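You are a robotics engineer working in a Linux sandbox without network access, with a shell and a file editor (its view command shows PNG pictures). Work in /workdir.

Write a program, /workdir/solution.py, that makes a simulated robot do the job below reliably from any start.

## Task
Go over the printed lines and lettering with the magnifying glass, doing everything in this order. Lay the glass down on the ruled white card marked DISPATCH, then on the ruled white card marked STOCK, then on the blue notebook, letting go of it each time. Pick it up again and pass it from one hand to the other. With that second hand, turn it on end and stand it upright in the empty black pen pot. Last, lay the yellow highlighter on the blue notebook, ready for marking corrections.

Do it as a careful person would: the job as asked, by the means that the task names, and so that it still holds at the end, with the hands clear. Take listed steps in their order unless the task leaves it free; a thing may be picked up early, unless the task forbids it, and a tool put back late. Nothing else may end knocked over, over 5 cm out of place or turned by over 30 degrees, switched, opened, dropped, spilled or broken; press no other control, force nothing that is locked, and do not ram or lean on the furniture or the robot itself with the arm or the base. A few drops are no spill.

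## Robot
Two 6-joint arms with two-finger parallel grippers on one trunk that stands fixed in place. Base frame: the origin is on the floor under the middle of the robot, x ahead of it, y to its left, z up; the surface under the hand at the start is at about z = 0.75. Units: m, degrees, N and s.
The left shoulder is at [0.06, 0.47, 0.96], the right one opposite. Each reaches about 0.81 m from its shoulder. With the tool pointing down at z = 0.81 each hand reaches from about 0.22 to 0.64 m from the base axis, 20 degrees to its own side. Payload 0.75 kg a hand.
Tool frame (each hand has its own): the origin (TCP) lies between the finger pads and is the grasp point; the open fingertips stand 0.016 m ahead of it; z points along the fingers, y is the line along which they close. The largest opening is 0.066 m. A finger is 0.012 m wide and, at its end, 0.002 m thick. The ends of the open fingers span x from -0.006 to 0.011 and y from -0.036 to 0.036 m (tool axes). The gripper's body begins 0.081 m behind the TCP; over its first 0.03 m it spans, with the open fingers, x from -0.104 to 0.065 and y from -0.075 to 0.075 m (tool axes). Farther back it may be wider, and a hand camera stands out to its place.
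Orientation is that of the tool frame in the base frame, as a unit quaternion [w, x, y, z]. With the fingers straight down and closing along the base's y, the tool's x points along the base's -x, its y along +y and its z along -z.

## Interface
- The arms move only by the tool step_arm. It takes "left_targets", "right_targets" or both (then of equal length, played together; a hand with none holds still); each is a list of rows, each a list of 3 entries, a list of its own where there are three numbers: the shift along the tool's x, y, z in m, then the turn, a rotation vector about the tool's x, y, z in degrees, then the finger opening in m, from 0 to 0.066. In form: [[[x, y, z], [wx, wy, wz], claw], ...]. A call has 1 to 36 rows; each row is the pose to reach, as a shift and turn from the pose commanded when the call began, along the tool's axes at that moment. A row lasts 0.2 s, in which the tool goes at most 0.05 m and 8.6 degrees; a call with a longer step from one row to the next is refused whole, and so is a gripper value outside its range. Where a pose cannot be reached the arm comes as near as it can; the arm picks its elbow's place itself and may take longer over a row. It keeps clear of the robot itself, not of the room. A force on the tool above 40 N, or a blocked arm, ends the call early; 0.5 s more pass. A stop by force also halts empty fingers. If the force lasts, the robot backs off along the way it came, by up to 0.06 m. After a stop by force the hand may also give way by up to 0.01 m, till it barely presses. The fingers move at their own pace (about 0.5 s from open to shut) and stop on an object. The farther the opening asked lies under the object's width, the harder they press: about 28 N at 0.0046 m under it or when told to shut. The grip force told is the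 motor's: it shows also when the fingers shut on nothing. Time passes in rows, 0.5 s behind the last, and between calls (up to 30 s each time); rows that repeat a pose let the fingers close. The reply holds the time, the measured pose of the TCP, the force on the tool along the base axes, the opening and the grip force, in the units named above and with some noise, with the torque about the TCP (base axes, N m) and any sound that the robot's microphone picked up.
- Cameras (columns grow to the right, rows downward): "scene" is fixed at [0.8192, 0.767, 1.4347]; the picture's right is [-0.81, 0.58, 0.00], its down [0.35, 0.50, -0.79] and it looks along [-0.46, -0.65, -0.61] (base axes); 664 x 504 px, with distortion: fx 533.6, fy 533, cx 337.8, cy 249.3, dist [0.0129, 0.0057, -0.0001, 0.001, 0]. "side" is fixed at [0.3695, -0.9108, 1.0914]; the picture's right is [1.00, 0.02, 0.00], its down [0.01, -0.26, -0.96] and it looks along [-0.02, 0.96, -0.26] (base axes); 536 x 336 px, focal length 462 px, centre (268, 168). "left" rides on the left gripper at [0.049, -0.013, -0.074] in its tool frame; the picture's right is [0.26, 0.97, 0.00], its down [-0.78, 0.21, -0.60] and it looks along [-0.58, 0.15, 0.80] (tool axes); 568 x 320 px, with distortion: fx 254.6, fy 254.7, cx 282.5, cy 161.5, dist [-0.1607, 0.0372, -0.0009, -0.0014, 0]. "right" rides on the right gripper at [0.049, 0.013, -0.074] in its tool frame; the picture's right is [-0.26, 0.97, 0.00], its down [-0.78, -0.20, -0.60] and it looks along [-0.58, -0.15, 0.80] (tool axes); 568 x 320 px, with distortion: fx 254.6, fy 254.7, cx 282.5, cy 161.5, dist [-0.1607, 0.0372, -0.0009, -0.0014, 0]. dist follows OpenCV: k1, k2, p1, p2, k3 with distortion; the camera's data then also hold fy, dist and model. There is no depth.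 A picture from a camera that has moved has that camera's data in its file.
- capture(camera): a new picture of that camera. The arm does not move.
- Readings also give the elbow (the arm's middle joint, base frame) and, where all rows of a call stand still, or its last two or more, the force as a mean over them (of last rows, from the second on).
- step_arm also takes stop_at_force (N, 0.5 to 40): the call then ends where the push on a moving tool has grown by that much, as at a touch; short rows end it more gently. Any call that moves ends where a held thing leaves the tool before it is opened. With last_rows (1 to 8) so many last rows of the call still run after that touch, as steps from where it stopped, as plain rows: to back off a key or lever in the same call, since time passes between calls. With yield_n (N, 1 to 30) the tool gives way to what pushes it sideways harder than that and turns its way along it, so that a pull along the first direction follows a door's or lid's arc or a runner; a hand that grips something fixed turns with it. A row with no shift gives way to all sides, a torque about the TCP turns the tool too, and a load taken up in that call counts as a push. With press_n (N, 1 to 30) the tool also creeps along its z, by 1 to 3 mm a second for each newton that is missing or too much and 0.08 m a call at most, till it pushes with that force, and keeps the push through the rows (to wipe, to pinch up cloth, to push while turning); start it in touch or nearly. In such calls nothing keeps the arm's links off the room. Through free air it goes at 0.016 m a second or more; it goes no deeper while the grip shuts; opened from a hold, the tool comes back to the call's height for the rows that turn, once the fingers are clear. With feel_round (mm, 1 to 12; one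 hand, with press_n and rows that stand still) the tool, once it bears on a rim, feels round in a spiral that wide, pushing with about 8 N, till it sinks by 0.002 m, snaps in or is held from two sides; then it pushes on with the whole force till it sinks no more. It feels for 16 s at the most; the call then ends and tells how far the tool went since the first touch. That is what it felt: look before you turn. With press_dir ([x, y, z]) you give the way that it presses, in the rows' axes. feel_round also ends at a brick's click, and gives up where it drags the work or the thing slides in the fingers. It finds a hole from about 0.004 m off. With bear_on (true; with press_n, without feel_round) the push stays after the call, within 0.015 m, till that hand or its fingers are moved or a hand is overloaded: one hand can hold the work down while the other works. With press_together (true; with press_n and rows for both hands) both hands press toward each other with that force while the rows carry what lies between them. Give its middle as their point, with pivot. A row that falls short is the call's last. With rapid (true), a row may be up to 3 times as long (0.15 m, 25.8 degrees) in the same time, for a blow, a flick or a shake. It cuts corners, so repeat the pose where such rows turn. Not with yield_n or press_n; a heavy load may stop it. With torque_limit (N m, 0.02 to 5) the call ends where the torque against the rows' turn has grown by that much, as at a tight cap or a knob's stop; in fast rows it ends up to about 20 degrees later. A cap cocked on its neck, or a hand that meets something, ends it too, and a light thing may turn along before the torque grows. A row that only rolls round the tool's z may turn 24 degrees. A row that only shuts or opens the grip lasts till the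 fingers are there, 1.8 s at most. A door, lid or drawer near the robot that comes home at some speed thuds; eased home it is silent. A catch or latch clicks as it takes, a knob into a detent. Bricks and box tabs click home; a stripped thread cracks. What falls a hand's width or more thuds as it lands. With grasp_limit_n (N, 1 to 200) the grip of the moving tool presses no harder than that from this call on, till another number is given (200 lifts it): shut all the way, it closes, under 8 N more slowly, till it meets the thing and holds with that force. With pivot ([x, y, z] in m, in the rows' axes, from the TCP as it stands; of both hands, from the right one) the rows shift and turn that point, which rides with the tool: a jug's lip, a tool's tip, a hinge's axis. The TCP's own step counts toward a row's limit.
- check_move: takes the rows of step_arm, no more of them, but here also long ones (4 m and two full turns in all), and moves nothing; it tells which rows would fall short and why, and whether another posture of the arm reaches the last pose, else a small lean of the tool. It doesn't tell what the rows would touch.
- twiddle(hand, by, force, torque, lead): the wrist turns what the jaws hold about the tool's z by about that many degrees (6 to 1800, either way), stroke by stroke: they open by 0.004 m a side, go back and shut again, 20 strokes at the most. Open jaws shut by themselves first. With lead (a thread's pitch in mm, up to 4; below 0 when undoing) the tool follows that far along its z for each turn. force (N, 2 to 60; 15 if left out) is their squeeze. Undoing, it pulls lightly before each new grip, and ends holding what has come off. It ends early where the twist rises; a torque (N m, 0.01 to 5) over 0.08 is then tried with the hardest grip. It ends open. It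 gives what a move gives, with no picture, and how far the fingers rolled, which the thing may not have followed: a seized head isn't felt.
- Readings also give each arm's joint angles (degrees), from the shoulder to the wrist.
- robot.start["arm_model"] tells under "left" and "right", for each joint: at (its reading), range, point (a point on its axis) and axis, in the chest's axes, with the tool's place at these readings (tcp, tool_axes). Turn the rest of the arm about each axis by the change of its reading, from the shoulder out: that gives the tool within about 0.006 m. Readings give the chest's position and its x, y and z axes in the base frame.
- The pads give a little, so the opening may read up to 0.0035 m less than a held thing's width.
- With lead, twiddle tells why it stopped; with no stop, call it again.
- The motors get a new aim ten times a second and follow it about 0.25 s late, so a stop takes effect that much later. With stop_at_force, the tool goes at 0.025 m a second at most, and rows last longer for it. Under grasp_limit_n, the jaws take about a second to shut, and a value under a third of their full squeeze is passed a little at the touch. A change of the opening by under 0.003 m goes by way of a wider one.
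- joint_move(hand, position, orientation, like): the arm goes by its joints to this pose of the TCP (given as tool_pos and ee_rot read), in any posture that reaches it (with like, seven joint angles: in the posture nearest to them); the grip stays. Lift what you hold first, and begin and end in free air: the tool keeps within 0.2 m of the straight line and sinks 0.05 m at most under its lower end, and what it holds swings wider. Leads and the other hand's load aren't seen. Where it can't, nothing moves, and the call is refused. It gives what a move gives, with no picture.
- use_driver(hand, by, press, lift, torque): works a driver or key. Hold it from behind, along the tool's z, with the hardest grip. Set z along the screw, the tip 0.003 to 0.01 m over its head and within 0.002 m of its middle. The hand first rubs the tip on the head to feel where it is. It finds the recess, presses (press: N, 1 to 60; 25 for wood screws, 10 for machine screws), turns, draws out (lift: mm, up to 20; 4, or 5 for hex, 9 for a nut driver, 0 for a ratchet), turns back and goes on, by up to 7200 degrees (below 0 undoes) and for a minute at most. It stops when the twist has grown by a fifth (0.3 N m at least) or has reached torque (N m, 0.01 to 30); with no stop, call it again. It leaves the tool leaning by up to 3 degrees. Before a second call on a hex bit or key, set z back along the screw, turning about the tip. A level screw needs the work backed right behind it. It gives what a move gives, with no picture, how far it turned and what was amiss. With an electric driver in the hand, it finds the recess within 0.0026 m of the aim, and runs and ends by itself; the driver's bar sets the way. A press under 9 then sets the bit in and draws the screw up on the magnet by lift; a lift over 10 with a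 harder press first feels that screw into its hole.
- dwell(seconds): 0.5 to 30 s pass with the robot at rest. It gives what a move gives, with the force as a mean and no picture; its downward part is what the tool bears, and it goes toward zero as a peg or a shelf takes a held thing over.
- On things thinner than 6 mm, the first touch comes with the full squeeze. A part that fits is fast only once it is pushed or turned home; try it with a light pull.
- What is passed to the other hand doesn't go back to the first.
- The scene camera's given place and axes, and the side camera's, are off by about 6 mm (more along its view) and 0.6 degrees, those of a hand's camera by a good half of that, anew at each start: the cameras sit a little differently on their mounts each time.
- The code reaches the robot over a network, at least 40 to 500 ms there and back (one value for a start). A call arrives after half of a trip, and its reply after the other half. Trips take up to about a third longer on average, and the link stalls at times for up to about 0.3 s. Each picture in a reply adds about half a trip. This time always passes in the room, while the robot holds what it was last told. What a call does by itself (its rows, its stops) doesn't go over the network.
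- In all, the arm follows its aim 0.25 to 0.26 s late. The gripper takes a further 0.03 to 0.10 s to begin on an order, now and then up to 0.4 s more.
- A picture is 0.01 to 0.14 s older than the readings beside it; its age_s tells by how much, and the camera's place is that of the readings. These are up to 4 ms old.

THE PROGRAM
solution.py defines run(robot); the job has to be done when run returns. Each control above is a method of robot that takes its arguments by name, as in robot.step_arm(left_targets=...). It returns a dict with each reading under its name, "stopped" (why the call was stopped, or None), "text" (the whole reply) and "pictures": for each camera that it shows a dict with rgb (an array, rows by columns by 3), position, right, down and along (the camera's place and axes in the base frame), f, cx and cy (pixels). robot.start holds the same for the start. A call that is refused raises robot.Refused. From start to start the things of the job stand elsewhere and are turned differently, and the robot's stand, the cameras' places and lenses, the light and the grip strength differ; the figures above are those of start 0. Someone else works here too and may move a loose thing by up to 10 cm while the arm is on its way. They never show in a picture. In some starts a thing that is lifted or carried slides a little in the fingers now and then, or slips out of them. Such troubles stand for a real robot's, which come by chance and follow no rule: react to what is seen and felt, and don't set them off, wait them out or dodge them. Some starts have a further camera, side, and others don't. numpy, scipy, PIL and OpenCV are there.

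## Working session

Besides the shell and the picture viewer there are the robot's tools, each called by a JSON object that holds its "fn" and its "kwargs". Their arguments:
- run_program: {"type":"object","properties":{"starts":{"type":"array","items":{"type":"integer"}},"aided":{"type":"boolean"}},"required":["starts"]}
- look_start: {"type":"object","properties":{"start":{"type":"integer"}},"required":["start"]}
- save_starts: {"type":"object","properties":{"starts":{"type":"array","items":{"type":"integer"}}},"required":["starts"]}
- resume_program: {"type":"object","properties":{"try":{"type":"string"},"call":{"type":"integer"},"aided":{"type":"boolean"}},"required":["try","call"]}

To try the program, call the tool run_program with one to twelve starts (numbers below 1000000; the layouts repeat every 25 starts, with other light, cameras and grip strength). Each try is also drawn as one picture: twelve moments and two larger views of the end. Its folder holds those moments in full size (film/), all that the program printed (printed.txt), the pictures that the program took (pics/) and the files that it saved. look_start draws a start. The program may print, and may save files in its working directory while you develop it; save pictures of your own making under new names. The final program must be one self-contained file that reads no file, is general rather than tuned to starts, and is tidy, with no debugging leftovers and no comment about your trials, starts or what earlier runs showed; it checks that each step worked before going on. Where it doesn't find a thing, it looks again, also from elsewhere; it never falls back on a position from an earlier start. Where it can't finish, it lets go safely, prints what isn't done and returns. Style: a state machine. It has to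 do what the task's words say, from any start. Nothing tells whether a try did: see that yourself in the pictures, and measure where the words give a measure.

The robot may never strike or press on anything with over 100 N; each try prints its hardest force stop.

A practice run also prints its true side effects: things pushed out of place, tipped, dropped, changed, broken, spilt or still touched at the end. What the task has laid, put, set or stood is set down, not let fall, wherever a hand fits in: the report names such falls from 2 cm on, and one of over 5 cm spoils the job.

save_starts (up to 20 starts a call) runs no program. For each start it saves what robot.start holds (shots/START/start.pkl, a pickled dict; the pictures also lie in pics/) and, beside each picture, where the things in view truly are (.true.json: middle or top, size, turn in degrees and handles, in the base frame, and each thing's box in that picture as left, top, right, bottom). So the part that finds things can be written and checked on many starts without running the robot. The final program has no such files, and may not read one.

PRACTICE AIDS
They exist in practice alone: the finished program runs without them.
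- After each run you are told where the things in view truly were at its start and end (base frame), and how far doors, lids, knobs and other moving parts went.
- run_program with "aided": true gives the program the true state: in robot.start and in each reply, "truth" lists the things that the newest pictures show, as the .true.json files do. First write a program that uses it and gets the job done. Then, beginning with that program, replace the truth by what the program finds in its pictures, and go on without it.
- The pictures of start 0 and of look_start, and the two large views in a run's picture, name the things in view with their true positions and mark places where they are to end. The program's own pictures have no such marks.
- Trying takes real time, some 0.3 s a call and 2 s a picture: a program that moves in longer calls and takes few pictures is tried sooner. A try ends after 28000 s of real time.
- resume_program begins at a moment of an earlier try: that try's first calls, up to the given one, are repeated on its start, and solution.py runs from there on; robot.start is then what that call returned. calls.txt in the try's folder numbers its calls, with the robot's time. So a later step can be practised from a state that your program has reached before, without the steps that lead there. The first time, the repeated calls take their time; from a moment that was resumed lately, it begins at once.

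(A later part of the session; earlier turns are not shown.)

```bash
cd /workdir; cat parts/60_plan.py
```

```text
# ---------------------------------------------------------------------------------------------------- planning

GRIP_OPENING = 0.05
TIP_CLEARANCE = 0.0035                  # between the fingertips and what a gripped thing lies on
HOVER = 0.07
NECK_GRIP = -0.006                      # where on its axis the glass is carried: near its centre of gravity
RIM_GRIP = GLASS_HALF - 0.018           # where the second hand takes the ring
CLUTTER_HEIGHT = 0.065                  # how tall the other things on the desk are taken to be
OVER_POT = POT_HEIGHT + 0.03            # how far the glass is lifted to get it over the rim
HEADINGS = np.radians(np.arange(-180, 180, 15))
OUT_OF_THE_QUESTION = 1e3
STAND_OFF = pose(position=(0.025, 0, -0.075))           # from the second hand's grip to where it sees the whole ring

TAKING_POSTURE = np.radians((35, 33, 112, -55, -65, 115))   # roughly the second hand's joints at the pass

FINGER_POINTS = np.vstack([grid((0,), (-0.035, 0.035), (FINGERTIP,)), grid((-0.015, 0.015), (-0.052, 0.052), (-0.03,))])
PALM_POINTS = np.vstack([grid((-0.02, 0.02), (-0.07, -0.035, 0.035, 0.07), (-0.075,)),
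                         grid((0.045, 0.068), (-0.025, 0.025), (-0.078, -0.11)),
                         grid((-0.104, -0.06), (-0.025, 0.025), (-0.10,)),
                         grid((-0.035, 0.035), (-0.035, 0.035), (-0.13, -0.17))])
HAND_POINTS = np.vstack([FINGER_POINTS, PALM_POINTS])
ROUND = np.array([(math.cos(angle), math.sin(angle), 0) for angle in np.arange(8) * math.pi / 4])
OUTLINES = {"glass": np.vstack([grid(np.linspace(-GLASS_HALF, 0, 4), (-0.01, 0.01), (0,)),
                                (RING_AT, 0, 0) + RING_RADIUS * ROUND]),
            "marker": grid(np.linspace(-0.5, 0.5, 5) * MARKER_LENGTH, (-MARKER_RADIUS, MARKER_RADIUS), (0,))}

Grip = namedtuple("Grip", "side tool cost")             # the tool in the frame of the lying thing
Pass = namedtuple("Pass", "glass taker")                # where the glass changes hands; the second hand in its frame
Stance = namedtuple("Stance", "cost bend glass")        # the glass on the pot's floor, and the wrist that puts it there


def top_grip(name, side, at, flipped, lean, cost=0.0):
    """Fingers astride a lying thing, at that place on its axis."""
    rotation = pointing(math.pi * flipped, math.radians(lean))
    lowest = min(rotation[2] @ (x, 0, FINGERTIP) for x in FINGER_EDGES)
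    tool = backed(pose(rotation, (at, 0, 0)), (lowest - TIP_CLEARANCE + AXIS_HEIGHTS[name]) / rotation[2, 2])
    return Grip(side, tool, cost + (lean / 30) ** 2 + (0.6 if flipped and name == "glass" else 0))


def carrying_grips(name):
    usual, at = ("left", NECK_GRIP) if name == "glass" else ("right", 0.0)
    return [top_grip(name, side, at, flipped, lean, 0.0 if side == usual else 3.0)
            for side in ("left", "right") for flipped in (0, 1) for lean in (-30, -15, 0, 12, 24, 36)]


def passing_grips():
    return [top_grip("glass", "right", NECK_GRIP, 0, lean, 1.0 * (lean < 0)) for lean in (-12, 0, 15, 28)]


def standing_grips():
    """Grips on the neck with which the second hand can stand the glass in the pot by itself."""
    return [top_grip("glass", "left", 0.002, 0, -30), top_grip("glass", "left", 0.002, 1, 30)]


def shortfall(value, plenty):
    return max(0.0, 1 - value / plenty) ** 2


def nearest(points, others):
    return np.linalg.norm(points[:, None] - others, axis=2).min()


def with_wrist_flips(postures):
    """The postures, with two more wherever the wrist has to bend the other way, so that it does so on its own."""
    result = postures[:1]
    for a, b in zip(postures, postures[1:]):
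        if a[4] * b[4] < 0:
            straight = a + (b - a) * a[4] / (a[4] - b[4])
            result += [straight + np.eye(6)[4] * math.copysign(min(abs(q[4]), 0.35), q[4]) for q in (a, b)]
        result.append(b)
    return result


class Planner:
    """Chooses grips, places and paths that the arms reach with ease and with room to spare."""

    def __init__(self, arms, desk):
        self.arms, self.desk = arms, desk
        self.tried = []                 # placements that did not work out

    def room(self, points):
        """Least distance to the robot's stand and to the pot, with the glass if it stands in it."""
        shelf = np.hypot(*np.maximum(points[:, ::2] - (SHELF_FRONT - 0.025, SHELF_TOP - 0.01), 0).T).min()
        return min(shelf, self.room_from_pot(points))

    def room_from_pot(self, points):
        pot = self.desk.frame("pot")
        if pot is None:
            return 1.0
        radius, height = (0.07, 2 * GLASS_HALF + 0.005) if self.desk.glass_in_pot else (POT_RADIUS, POT_HEIGHT)
        beside = np.linalg.norm(points[:, :2] - pot[:2, 3], axis=1) - radius
        return np.hypot(np.maximum(beside, 0), np.maximum(points[:, 2] - pot[2, 3] - height, 0)).min()

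    def room_from_clutter(self, points):
        beside = self.desk.sheet.read(self.desk.clutter_room, points)
        return np.hypot(beside, np.maximum(points[:, 2] - self.desk.table - CLUTTER_HEIGHT, 0)).min()

    @staticmethod
    def body(arm, q, hand=HAND_POINTS):
        elbow, wrist, tool = arm.kin.chain(q + arm.calibration.offsets(arm.side))
        return np.vstack([apply(tool, hand), np.linspace(wrist, elbow, 6) - (0, 0, 0.035)])

    def strain(self, arm, tool, bend=1, lift=0.0, fingers=True):
        """How awkward a pose is, together with the same pose lifted; the fingers may be left out of account."""
        worst, postures = 0.0, []
        for height in {0.0, lift}:
            q, spare = arm.posture(raised(tool, height), bend)
            margin, kink = arm.kin.margin(q), bend * q[4]
            if spare < 0.004 or margin < 0.07 or kink < 0.25:
                return OUT_OF_THE_QUESTION
            points = self.body(arm, q)
            bulk = points[len(FINGER_POINTS):]
            room = self.room(points if fingers else bulk)
            postures.append(q)
            if room < 0.008 or bulk[:, 2].min() < self.desk.table + 0.012 or np.abs(q - postures[0]).max() > 1.0:
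                return OUT_OF_THE_QUESTION
            worst = max(worst, 3 * (shortfall(spare, 0.04) + shortfall(margin, 0.35) + shortfall(kink, 0.7))
                        + 8 * shortfall(room, 0.06) + 4 * shortfall(self.room_from_clutter(bulk), 0.025))
        return worst

    def placements(self, name, target):
        """Ways for a thing to lie on a card, the notebook or any free part of the desk, each with its cost."""
        if target == "desk":
            centres = [(lying(x, y, 0, self.desk.table), 0.0) for x in (0.34, 0.41) for y in (-0.26, -0.06, 0.04, 0.14, 0.24)]
        else:
            centres = [(self.desk.frame(target), 0.0)]
        if target == "notebook":
            centres += [(shifted(centres[0][0], (-0.01, side * 0.018, 0)), 1.5) for side in (1, -1)]
        free, result = self.desk.free_room(name, target), []
        for (centre, cost), yaw in itertools.product(centres, HEADINGS[::2 if target == "desk" else 1]):
            frame = lying(*centre[:2, 3], yaw, centre[2, 3] + AXIS_HEIGHTS[name])
            if name == "glass" and target != "notebook":
                frame = frame @ pose(position=(-0.008, 0, 0))
            outline = apply(frame, OUTLINES[name])
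            room, elbow_room = self.room_from_pot(outline), self.desk.sheet.read(free, outline).min()
            if room > 0.012 and (elbow_room > 0.005 or target != "desk"):
                askew = math.sin(yaw - yaw_of(centre)) ** 2 if target != "desk" else 0.0
                result.append((frame, cost + 0.5 * askew + 5 * shortfall(room, 0.05) + 12 * shortfall(elbow_room, 0.02)
                               + 4 * sum(apart(frame, other) < 0.03 and gap(frame, other)[1] < 0.4 for other in self.tried)))
        return result

    def effort(self, grip, frame):
        return self.strain(self.arms[grip.side], frame @ grip.tool, lift=HOVER)

    def worth(self, name, stops, last_grips):
        """The placements at the first stop, each with the cost of all that is to follow from there."""
        placements = self.placements(name, stops[0])
        onward = self.prospects(name, stops[1:], last_grips)
        return [(frame, cost + min([30.0] + [tail + self.effort(grip, frame) for grip, tail in onward]))
                for frame, cost in placements]

    def prospects(self, name, stops, last_grips):
        """The grips that get a thing to the first stop, each with the cost of all that is to follow."""
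        if not stops:
            return [(grip, grip.cost) for grip in last_grips]
        placements = self.worth(name, stops, last_grips)
        costs = [(grip, grip.cost + self.placement(grip, placements)[0]) for grip in carrying_grips(name)]
        return [(grip, cost) for grip, cost in costs if cost < OUT_OF_THE_QUESTION]

    def placement(self, grip, placements, near=None):
        """The best of the placements for a grip, and its cost; near is a posture not to be left without need."""
        best = (OUT_OF_THE_QUESTION, None)
        for frame, cost in sorted(placements, key=lambda item: item[1]):
            if cost >= best[0]:
                break
            cost += self.effort(grip, frame)
            if near is not None:
                cost += 0.15 * np.abs(self.arms[grip.side].posture(frame @ grip.tool)[0] - near).max()
            best = min(best, (cost, frame), key=lambda item: item[0])
        return best

    def grip(self, name, frame, stops, last_grips, sides):
        """The grip to take now, looking ahead over all the stops; None if there is none."""
        costs = [(tail + self.effort(grip, frame), grip) for grip, tail in self.prospects(name, stops, last_grips)
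                 if grip.side in sides]
        cost, grip = min(costs, key=lambda item: item[0], default=(OUT_OF_THE_QUESTION, None))
        return grip if cost < OUT_OF_THE_QUESTION else None

    def resting(self, arm):
        """Tool pose and wrist bend that set the load down on a free spot, as flat as the grip allows; or None."""
        placements = sorted(self.placements(arm.load.name, "desk"), key=lambda item: item[1])
        end = pose(position=(-GLASS_HALF, 0, 0))
        for pitch, (frame, _), face, bend in itertools.product((0, 0.4, 0.6, 0.9), placements, (0, math.pi), (1, -1)):
            tool = frame @ end @ pose(turn_y(-pitch) @ turn((face, 0, 0))) @ inverse(arm.load.frame @ end)
            if self.strain(arm, tool, bend, HOVER) < 10:
                return tool, bend
        return None

    def standing(self, held, near):
        """The best way for the left hand to stand the glass in the pot, coming from that posture.

        A far pot is reached by leaning the glass; the lens should face the right hand, whose camera is to watch it.
        """
        arm, floor = self.arms["left"], self.desk.frame("pot")[:3, 3] + (0, 0, POT_FLOOR)
        outward, across, _ = turn_z(arm.kin.bearing(floor)).T
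        sight = unit(floor - (0.36, 0.0, floor[2]))
        options = []
        for spin, bend, lean in itertools.product(HEADINGS, (1, -1), (0.0, 0.22)):
            glass = upright(spin, floor + 0.045 * lean * outward, -lean * across)
            tool = glass @ inverse(held)
            cost = (self.strain(arm, tool, bend, OVER_POT - 0.01, fingers=False) + 12 * lean + (bend * near[4] < 0)
                    + 0.3 * np.abs(arm.posture(tool, bend)[0] - near).max() + 2 * (1 - abs(glass[:3, 2] @ sight)))
            options.append(Stance(cost, bend, glass))
        return min(options, key=lambda option: option.cost)

    def passing(self, held):
        """Where the right hand is to hold the glass out, level, and how the left is to take it by the ring."""
        left, right = self.arms["left"], self.arms["right"]
        best = (OUT_OF_THE_QUESTION, None)
        for slant in np.radians((0, 20, 40, 55, 70)):
            taker = inverse(upright(0, np.zeros(3))) @ pose(pointing(0, slant), (0, 0, GLASS_HALF + RIM_GRIP))
            standing = self.standing(inverse(taker), TAKING_POSTURE).cost + 1.5 * slant ** 2
            for face in (0, math.pi):
                grip = pose(turn((face, 0, 0))) @ taker
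                crowding = 20 * shortfall(nearest(apply(grip, HAND_POINTS), apply(inverse(held), HAND_POINTS)), 0.05)
                for x, y, yaw in itertools.product((0.36, 0.42), (-0.10, -0.04, 0.02), HEADINGS):
                    if standing + crowding >= best[0]:
                        break
                    glass = lying(x, y, yaw, self.desk.table + 0.17)
                    cost = standing + crowding + self.strain(right, glass @ inverse(held)) + 3 * math.hypot(x - 0.38, y + 0.04)
                    if cost < best[0]:
                        cost += max(self.strain(left, glass @ grip @ step, -1) for step in (np.eye(4), STAND_OFF))
                        cost += 0.3 * abs(left.posture(glass @ grip, -1)[0][3])
                        best = min(best, (cost, Pass(glass, grip)), key=lambda item: item[0])
        return best[1]

    def vantage(self, arm, point, distance, unlike=()):
        """Cost and posture for a good look at a point, from another side than the camera places in unlike."""
        options = []
        for heading, lean, ahead in itertools.product(HEADINGS[::2], (-0.4, -0.2, 0, 0.2, 0.45), (0.48, 0.62)):
            rotation = pointing(heading, lean)
            eye = point - distance * rotation @ (-math.sin(ahead), 0, math.cos(ahead))
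            tool = pose(rotation, eye - rotation @ (0.049, 0, -0.074))
            if tool[2, 3] < self.desk.table + HOVER + 0.02:
                continue
            q = arm.posture(tool)[0]
            sight = np.linspace(point, eye, 8)[1:]
            cost = (self.strain(arm, tool) + 2 * (lean + ahead) ** 2
                    + 0.25 * np.abs(q - arm.reading).max()
                    + sum(3 * shortfall(np.linalg.norm(eye - other), 0.8 * distance) for other in unlike)
                    + (3 * shortfall(self.room(sight), 0.05) if self.room(point[None]) > 0 else 0))
            options.append((cost, q))
        return min(options, key=lambda item: item[0])

    def outlook(self, arm, point, unlike=()):
        """A posture from which to watch a point, as near as the other arm allows, and not from the places in unlike."""
        other = self.arms["left" if arm.side == "right" else "right"]
        obstacle = self.body(other, other.reading)
        options = []
        for x, y, lean in itertools.product((0.34, 0.42, 0.50), (-0.22, -0.14, -0.06, 0.02, 0.10), (0.3, 0.55)):
            heading = math.atan2(point[1] - y, point[0] - x)
            tool = pose(pointing(heading, lean), (x, y, self.desk.table + 0.22))
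            q = arm.posture(tool)[0]
            room = nearest(self.body(arm, q), obstacle)
            distance = math.hypot(point[0] - x, point[1] - y)
            options.append((self.strain(arm, tool) + 50 * shortfall(room, 0.16) + 5 * abs(distance - 0.25)
                            + abs(math.atan2(distance + 0.08, 0.17) - lean - 0.55)
                            + sum(3 * shortfall(np.linalg.norm(tool[:3, 3] - place), 0.2) for place in unlike), q))
        return min(options, key=lambda item: item[0])[1]

    @staticmethod
    def hand_with_load(arm):
        return np.vstack([HAND_POINTS, apply(arm.load.frame, OUTLINES[arm.load.name])]) if arm.load else HAND_POINTS

    def path_room(self, arm, postures):
        """Least room along straight lines through the postures, less what is lacking at their two ends."""
        other = self.arms["left" if arm.side == "right" else "right"]
        obstacle, hand = self.body(other, other.reading), self.hand_with_load(arm)
        rooms = []
        for q in np.vstack([np.linspace(a, b, 3 + int(12 * np.abs(b - a).max())) for a, b in zip(postures, postures[1:])]):
            points = self.body(arm, q, hand)
            rooms.append((self.room(points), points[:, 2].min() - self.desk.table - 0.015,
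                          self.room_from_clutter(points) + 0.005, nearest(points, obstacle) - 0.03))
        rooms = np.array(rooms)
        return (rooms.min(0) - np.minimum(0.035, rooms[[0, -1]].min(0) - 0.004)).min()

    def route(self, arm, goal):
        """Postures that lead to the goal: straight there if that is free, else higher up, or by a detour."""
        def lifted(q, height, shift):
            tool, bend = arm.kin.forward(q), 1 if q[4] >= 0 else -1
            lift = max(0.0, self.desk.table + height - apply(tool, self.hand_with_load(arm))[:, 2].min())
            via = arm.kin.solve(within_reach(arm.kin, raised(shifted(tool, shift), lift), bend), bend)[0]
            usable = arm.kin.margin(via) > 0.02 and abs(via[4]) > 0.25 and 0.01 < np.abs(via - q).max() < 1.5
            return [via] if usable else []

        start, here, ahead = arm.reading, np.zeros(3), np.array((0.055, 0, 0))
        before = 0.11 * unit((arm.kin.forward(start) - arm.kin.forward(goal))[:3, 3] * (1, 1, 0))
        detours = [(0.0, here, here)] + [(height, *shifts) for height in (0.10, 0.14, 0.19, 0.25, 0.31)
                                         for shifts in ((here, here), (ahead, ahead), (here, before))]
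        best = (-math.inf, None)
        for height, first, last in detours:
            route = with_wrist_flips([start, *lifted(start, height, first), *lifted(goal, height, last), goal])
            best = max(best, (self.path_room(arm, route), route), key=lambda item: item[0])
            if best[0] > 0:
                break
        return best[1][1:]
```

```bash
cd /workdir; cat parts/45_shape.py parts/50_desk.py
```

```text
# ---------------------------------------------------------------------------------------------------- shapes

# A cut through a tube: its two half axes and a roundness from 0 (a box) to 1 (an ellipse).  With outward, only the
# outline on that side counts; with face, it shows only to a camera on that side.
Section = namedtuple("Section", "middle tangent wide high roundness outward face", defaults=(1.0, (0, 0, 0), (0, 0, 0)))


def hoop(centre, radius, wide, high, roundness, count=32, face=(0, 0, 0)):
    angles = (np.arange(count) + 0.5) * 2 * math.pi / count
    return [Section(centre + radius * out, np.cross((0, 0, 1), out), wide * out, (0, 0, high), roundness, face=face)
            for out in np.c_[np.cos(angles), np.sin(angles), 0 * angles]]


def rod(xs, wides, highs):
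    return [Section((x, 0, 0), (1, 0, 0), (0, wide, 0), (0, 0, high)) for x, wide, high in zip(xs, wides, highs)]


def rod_end(x, depth, high, ys):
    return [Section((x - depth, y, 0), (0, 1, 0), (depth, 0, 0), (0, 0, high), outward=(depth, 0, 0)) for y in ys]


def nudged(frame, nudges, pivot):
    """The frame shifted along and turned about its own axes, by each row of nudges."""
    steps = np.tile(np.eye(4), (len(nudges), 1, 1))
    steps[:, :3, :3] = Rotation.from_rotvec(nudges[:, 3:]).as_matrix()
    steps[:, :3, 3] = nudges[:, :3] + pivot - steps[:, :3, :3] @ pivot
    return frame @ steps


Fit = namedtuple("Fit", "frame evidence quality seen")


class Shape:
    """A thing made of tubes, which is found by how well the edges in pictures follow its outline."""

    def __init__(self, sections):
        self.middle, self.tangent, self.wide, self.high, self.roundness, self.outward, self.face = (
            np.array(column, np.float32) for column in zip(*sections))

    def outline(self, view, frames):
        """Pixels of both outlines of each section, their direction as a doubled angle, and which of them count."""
        local = (inverse(view.frame) @ frames).astype(np.float32)
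        turned = local[:, :3, :3].transpose(0, 2, 1)
        sight = self.middle + (turned @ local[:, :3, 3:])[:, None, :, 0]
        normal = np.cross(self.tangent, sight)
        shares = unit(np.dstack([(normal * self.wide).sum(2), (normal * self.high).sum(2)]))
        shares = np.sign(shares) * np.abs(shares) ** self.roundness[:, None]
        bulge = shares[..., :1] * self.wide + shares[..., 1:] * self.high
        points = np.hstack([sight + bulge, sight - bulge]) @ turned
        x, y, _ = np.moveaxis(normal @ turned, 2, 0)
        direction = np.dstack([x * x - y * y, 2 * x * y]) / (x * x + y * y + 1e-12)[..., None]
        side, shows = (bulge * self.outward).sum(2), (sight * self.face).sum(2) <= 0
        pixels = view.distort(np.clip(points[..., :2] / np.maximum(points[..., 2:], 1e-3), -3, 3))
        return pixels, np.hstack([direction, direction]), np.hstack([shows & (side >= 0), shows & (side <= 0)])

    def match(self, views, frames, tolerance, steep=-1.0):
        """For each frame, the summed agreement with the pictures' edges, and the number of outline points in view.

        A camera counts only where the sine of its elevation is above steep.
        """
        agreement, seen = np.zeros((2, len(frames)))
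        for view in views:
            sight = frames[:, :3, 3] - view.eye
            depth = sight @ view.frame[:3, 2]
            middle = view.pixels(frames[:, :3, 3]) - view.lens[:2, 2]
            reach = view.lens[:2, 2] + 0.1 * view.lens[0, 0] / np.maximum(depth, 0.02)[:, None]
            inside = np.flatnonzero((depth > 0) & (np.abs(middle) < reach).all(1) & (-unit(sight)[:, 2] >= steep))
            for chunk in np.array_split(inside, len(inside) // 1000 + 1) if len(inside) else ():
                pixels, direction, counts = self.outline(view, frames[chunk])
                grain = view.sample(view.grain(tolerance * view.lens[0, 0] / np.median(depth[inside])), pixels)
                agreement[chunk] += ((grain[..., :2] * direction).sum(2) * counts).sum(1)
                seen[chunk] += (grain[..., 2] * counts).sum(1)
        return agreement, seen

    def rank(self, views, frames, tolerance, steep=-1.0):
        agreement, seen = self.match(views, frames, tolerance, steep)
        return agreement - 0.05 * seen

    def judge(self, views, frame):
        agreement, seen = (value[0] for value in self.match(views, frame[None], 0.0006))
        return Fit(frame, agreement - 0.1 * seen, agreement / (seen + 10), seen)

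    def refine(self, views, frame, spreads, pivot=(0, 0, 0)):
        """The best fit near a frame; spreads tells how far it may be off along and about each of its own axes."""
        spreads, pivot = np.array(spreads, float), np.array(pivot, float)
        scales = np.array([1, 1, 1, 0.04, 0.08, 0.08]) * spreads
        random = np.random.default_rng(0)
        best, scatter = np.zeros(6), np.eye(6)
        for count in (900, 400, 300, 200, 200, 200, 200):
            tolerance = np.clip(0.4 * np.sqrt(np.diag(scatter) @ scales ** 2 / 3), 0.0006, 0.004)
            tries = np.vstack([best, random.multivariate_normal(best, scatter, count).clip(-2.5, 2.5) * (spreads > 0)])
            scores = self.rank(views, nudged(frame, tries * spreads, pivot), tolerance)
            order = np.argsort(0.15 * (tries ** 2).sum(1) - scores)[:16]
            best = tries[order[:4]].mean(0)
            scatter = np.cov(tries[order].T) + 0.12 * scatter
        return self.judge(views, nudged(frame, (best * spreads)[None], pivot)[0])


def ring_wall(at):
    return hoop((at, 0, 0), RING_RADIUS - 0.0023, 0.0022, 0.0062, 0.4, 26)


def glass_parts():
    faces = [section for side in (1, -1)
             for section in hoop((RING_AT, 0, side * 0.0062), RING_RADIUS - 0.0025, 0.0018, 0.0001, 0.3, 22, (0, 0, side))]
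    xs = np.linspace(-0.082, 0.008, 20)
    wides = np.interp(xs, (-0.083, -0.065, -0.045, -0.02, 0.0), (0.0115, 0.0124, 0.0115, 0.0088, 0.0078))
    handle = rod(xs, wides, np.interp(xs, (-0.06, 0), (0.0083, 0.0064)))
    return ring_wall(RING_AT) + faces, handle + rod_end(-GLASS_HALF, -0.011, 0.008, (-0.002, 0.002))


def marker_parts():
    xs = np.linspace(-0.45, 0.45, 20) * MARKER_LENGTH
    ends = [section for side in (1, -1)
            for section in rod_end(side * MARKER_LENGTH / 2, side * 0.002, 0.007, np.linspace(-0.004, 0.004, 5))]
    return (rod(xs, [MARKER_RADIUS] * len(xs), [MARKER_RADIUS] * len(xs)) + ends,)


def pot_parts():
    return (hoop((0, 0, POT_HEIGHT - 0.0035), POT_RADIUS - 0.001, 0.0015, 0.0033, 0.6),
            hoop((0, 0, 0.005), POT_RADIUS - 0.001, 0.001, 0.005, 0.4))


SECTIONS = {"glass": glass_parts(), "marker": marker_parts(), "pot": pot_parts()}
PARTS = {name: [Shape(part) for part in parts] for name, parts in SECTIONS.items()}
SHAPES = {name: Shape(sum(parts, [])) for name, parts in SECTIONS.items()}
RING = Shape(ring_wall(0.0))


# ---------------------------------------------------------------------------------------------------- the desk

AXIS_HEIGHTS = {"glass": GLASS_HEIGHT, "marker": MARKER_RADIUS}
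FOOTPRINTS = {**Calibration.SIZES, "marker": (MARKER_LENGTH, 2 * MARKER_RADIUS)}
SPREADS = {"glass": (0.004, 0.004, 0.001, 0, 0.015, 0.05), "marker": (0.005, 0.004, 0.001, 0, 0, 0.08),
           "pot": (0.004, 0.004, 0.001, 0, 0, 0)}
STEEP = 0.45                            # seen more flatly than this, any level edge looks like a ring
GOOD_FIT = 0.3


def covers(frame, size, points):
    """Which of the points lie over a rectangle."""
    return (np.abs((points[..., :2] - frame[:2, 3]) @ frame[:2, :2]) < np.array(size) / 2).all(-1)


def alike(a, b):
    """Whether two sightings agree, so that the thing has not been moved between them."""
    distance, angle = gap(a, b)
    return distance < 0.015 and angle < 0.2


def mosaic(views, images, points):
    """The mean of the views' images at the points, and where any of them looks down on these."""
    total, count = np.zeros((2, *points.shape[:2]))
    for view, image in zip(views, images):
        values, seen = view.look(image, points)
        seen &= unit(view.eye - points)[..., 2] > STEEP
        total += values * seen
        count += seen
    return total / np.maximum(count, 1), count > 0


def upright(spin, foot, lean=(0, 0, 0)):
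    """The glass standing on the end of its handle; lean is a turn about that end."""
    rotation = turn(lean) @ turn_z(spin) @ np.array([[0, -1, 0], [0, 0, -1], [1, 0, 0.0]])
    return pose(rotation, foot + GLASS_HALF * rotation[:, 0])


class Desk:
    """What is known of the things on the desk, and how they are found in pictures."""

    def __init__(self, robot, arms, calibration):
        self.robot, self.arms, self.calibration = robot, arms, calibration
        self.frames = {}
        self.glass_in_pot = False
        self.sheet = Sheet(DESK, 0.004)
        self.clutter = np.zeros(self.sheet.xy.shape[:2], bool)
        self.clutter_room = self.room_map(self.clutter)

    @property
    def table(self):
        return self.calibration.table

    def frame(self, name):
        return self.calibration.frame(name) if name in Calibration.SIZES else self.frames.get(name)

    def look(self, camera, landmarks=True):
        """A new picture; with landmarks, the cards and the notebook are looked for in it."""
        view = View(camera, self.robot.capture(camera=camera)["pictures"][camera], self.arms)
        (self.calibration.learn if landmarks else self.calibration.place)(view)
        return view

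    def surface(self, points):
        """The height of what a thing would lie on at these places."""
        book = self.frame("notebook")
        return self.table + BOOK_HEIGHT * (0 if book is None else covers(book, BOOK_SIZE, points))

    def laid(self, name, x, y, yaw):
        return lying(x, y, yaw, self.table if name == "pot" else self.surface(np.array((x, y))) + AXIS_HEIGHTS[name])

    # What is in the way.

    def map_clutter(self, views):
        """Whatever covers the desk's wood, other than the things of the job."""
        wood, seen = mosaic(views, [np.clip((view.yellowness() - 0.12) / 0.15, 0, 1) for view in views],
                            self.sheet.at(self.table))
        count, labels, stats, _ = cv2.connectedComponentsWithStats((wood > 0.5).astype(np.uint8))
        top = np.zeros(wood.shape, np.uint8)
        if count > 1:
            cells = np.argwhere(labels == 1 + np.argmax(stats[1:, cv2.CC_STAT_AREA]))
            cv2.fillConvexPoly(top, cv2.convexHull(cells[:, ::-1].astype(np.int32)), 1)
        clutter = (top > 0) & seen & (wood < 0.3)
        for name in self.calibration.known:
            clutter &= ~covers(self.frame(name), np.add(FOOTPRINTS[name], 0.012), self.sheet.xy)
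        if "pot" in self.frames:
            clutter &= np.linalg.norm(self.sheet.xy - self.frames["pot"][:2, 3], axis=2) > POT_RADIUS + 0.01
        self.clutter = cv2.morphologyEx(clutter.astype(np.uint8), cv2.MORPH_OPEN, np.ones((4, 4), np.uint8)) > 0
        self.clutter_room = self.room_map(self.clutter)

    def room_map(self, taken):
        return np.minimum(cv2.distanceTransform((~taken).astype(np.uint8), cv2.DIST_L2, 3) * self.sheet.step, 1.0)

    def free_room(self, *ignored):
        """A map of the distance to the clutter and to the flat things of the job."""
        taken = self.clutter.copy()
        for name, size in FOOTPRINTS.items():
            if name not in ignored and self.frame(name) is not None:
                taken |= covers(self.frame(name), size, self.sheet.xy)
        return self.room_map(taken)

    # Things that lie or stand on the desk.

    @staticmethod
    def sweep(shape, views, sheet, z, count):
        """The best places on a sheet for a round shape at that height."""
        frames = np.tile(np.eye(4), (sheet.xy[..., 0].size, 1, 1))
        frames[:, :3, 3] = sheet.at(z).reshape(-1, 3)
        scores = shape.rank(views, frames, 0.5 * sheet.step, STEEP).reshape(sheet.xy.shape[:2])
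        return [sheet.xy[cell] for cell in peaks(sheet, scores, count, 0.025) if scores[cell] > 1]

    def guess_pot(self, views, bounds):
        return [self.laid("pot", x, y, 0) for x, y in self.sweep(SHAPES["pot"], views, Sheet(bounds, 0.006), self.table, 3)]

    def guess_glass(self, views, bounds):
        """First the ring, then the way in which the handle points."""
        sheet, guesses = Sheet(bounds, 0.004), []
        for ring in self.sweep(RING, views, sheet, self.surface(sheet.xy) + GLASS_HEIGHT, 10):
            if not self.under_pot(ring):
                frames = np.array([self.laid("glass", *ring - RING_AT * turn_z(yaw)[:2, 0], yaw)
                                   for yaw in np.radians(np.arange(0, 360, 3))])
                scores = SHAPES["glass"].rank(views, frames, 0.002, STEEP)
                guesses.append((scores.max(), frames[scores.argmax()]))
        return [frame for _, frame in sorted(guesses, key=lambda item: -item[0])[:3]]

    def guess_marker(self, views, bounds):
        sheet = Sheet(bounds, 0.004)
        colour, seen = mosaic(views, [np.clip((view.yellowness() - 0.25) / 0.45, 0, 1) for view in views],
                              sheet.at(self.surface(sheet.xy) + MARKER_RADIUS))
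        return [self.laid("marker", x, y, yaw)
                for score, x, y, yaw in match_rectangles(sheet, colour, seen, FOOTPRINTS["marker"], 4, 0.008) if score > 0.1]

    def under_pot(self, place):
        return "pot" in self.frames and np.linalg.norm(place[:2] - self.frames["pot"][:2, 3]) < 1.5 * POT_RADIUS

    @staticmethod
    def yellow_edge(views, frame):
        """How much yellower each half of the highlighter is than the desk on all its four sides."""
        zones = [grid(side * np.linspace(0.01, 0.045, 8), (-0.003, 0, 0.003), (0,)) for side in (1, -1)]
        zones += [grid(np.linspace(-0.04, 0.04, 8), side * np.array((0.018, 0.021, 0.024)), (0,)) for side in (1, -1)]
        zones += [grid(side * np.linspace(0.071, 0.085, 8), (-0.003, 0, 0.003), (0,)) for side in (1, -1)]
        colour, seen = mosaic(views, [view.yellowness() for view in views], apply(frame, np.array(zones)))
        means = np.where(seen.any(1), (colour * seen).sum(1) / np.maximum(seen.sum(1), 1), np.nan)
        return np.fmin(*means[:2]) - np.fmax.reduce(means[2:], initial=0.0)

    def credible(self, name, views, fit):
        """A thing needs to show all its parts; where it was last seen, one clear picture of it will do."""
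        known = name in self.frames and alike(fit.frame, self.frames[name])
        fits = [fit] + [SHAPES[name].judge([view], fit.frame) for view in views if known]
        if not any(each.quality > GOOD_FIT and each.evidence > (10 if name == "marker" else 20) for each in fits):
            return False
        if name == "marker":
            return self.yellow_edge(views, fit.frame) > 0.08
        if name == "glass" and self.under_pot(apply(fit.frame, (RING_AT, 0, 0))):
            return False
        parts = (part.judge(views, fit.frame) for part in PARTS[name])
        return known or all(part.quality > 0.22 and part.seen > 22 for part in parts)

    def find(self, name, views, radius=None):
        """The frame of the pot, the glass or the highlighter, or None; with a radius, only near where it last was."""
        last, bounds = self.frames.get(name), DESK
        if radius:
            bounds = np.repeat(last[:2, 3], 2) + (-radius, radius, -radius, radius)
        guess = {"pot": self.guess_pot, "glass": self.guess_glass, "marker": self.guess_marker}[name]
        guesses = guess(views, bounds) + ([] if last is None else [self.laid(name, *last[:2, 3], yaw_of(last))])
        fits = [SHAPES[name].refine(views, frame, SPREADS[name]) for frame in guesses]
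        fits = [fit for fit in fits if self.credible(name, views, fit)]
        if not fits:
            return None
        frame = max(fits, key=lambda fit: fit.evidence * (1.2 if last is not None and alike(fit.frame, last) else 1)).frame
        if name == "marker" and last is not None and frame[:3, 0] @ last[:3, 0] < 0:
            frame = frame @ pose(turn_z(math.pi))
        self.frames[name] = frame
        return frame

    # The glass in a hand and in the pot.

    @staticmethod
    def best_fit(views, frames, doubts, spreads, pivot):
        """The best fit of the glass near any of the frames; doubts are the odds against each of them."""
        scores = SHAPES["glass"].rank(views, frames, 0.003) - doubts
        fits = [(SHAPES["glass"].refine(views, frames[index], spreads, pivot), doubts[index])
                for index in np.argsort(-scores)[:16:5]]
        return max(fits, key=lambda item: item[0].evidence - item[1])[0]

    def find_held(self, arm, views, slides=(0.0,)):
        """The frame of the glass in a hand, or None: it may have slid, or swung about the line between the pads."""
        pivot, closing = inverse(arm.load.frame)[:3, 3], np.abs(arm.load.frame[1, :3])
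        slide, swing = grid(slides, np.linspace(-0.7, 0.7, 41)).T
        nudges = np.c_[np.outer(slide, (1, 0, 0)), np.outer(swing, closing)]
        fit = self.best_fit(views, nudged(arm.tool @ arm.load.frame, nudges, pivot), 150 * abs(slide) + 20 * abs(swing),
                            (0.003, 0.005, 0.005, *(0.025 + 0.04 * closing)), pivot)
        if fit.quality < GOOD_FIT - 0.08 or fit.evidence < 15:
            return None
        arm.load = arm.load._replace(frame=squared(inverse(arm.tool) @ fit.frame))
        return fit.frame

    def find_in_pot(self, views):
        """The frame of the glass if it stands in the pot, where it leans on the rim, or None."""
        floor = self.frames["pot"][:3, 3] + (0, 0, POT_FLOOR)
        frames = [upright(spin, floor - aside * turn_z(way)[:, 0], lean * turn_z(way)[:, 1])
                  for lean, aside in ((0.1, -0.015), (0.25, 0.0), (0.42, 0.016))
                  for way in np.radians(np.arange(0, 360, 10)) for spin in np.radians(np.arange(0, 180, 15))]
        fit = self.best_fit(views, np.array(frames), np.zeros(len(frames)), (0.003, 0.005, 0.005, 0.15, 0.05, 0.05), (-GLASS_HALF, 0, 0))
        ring = PARTS["glass"][0].judge(views, fit.frame)
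        return fit.frame if ring.quality > GOOD_FIT and ring.evidence > 15 else None
```

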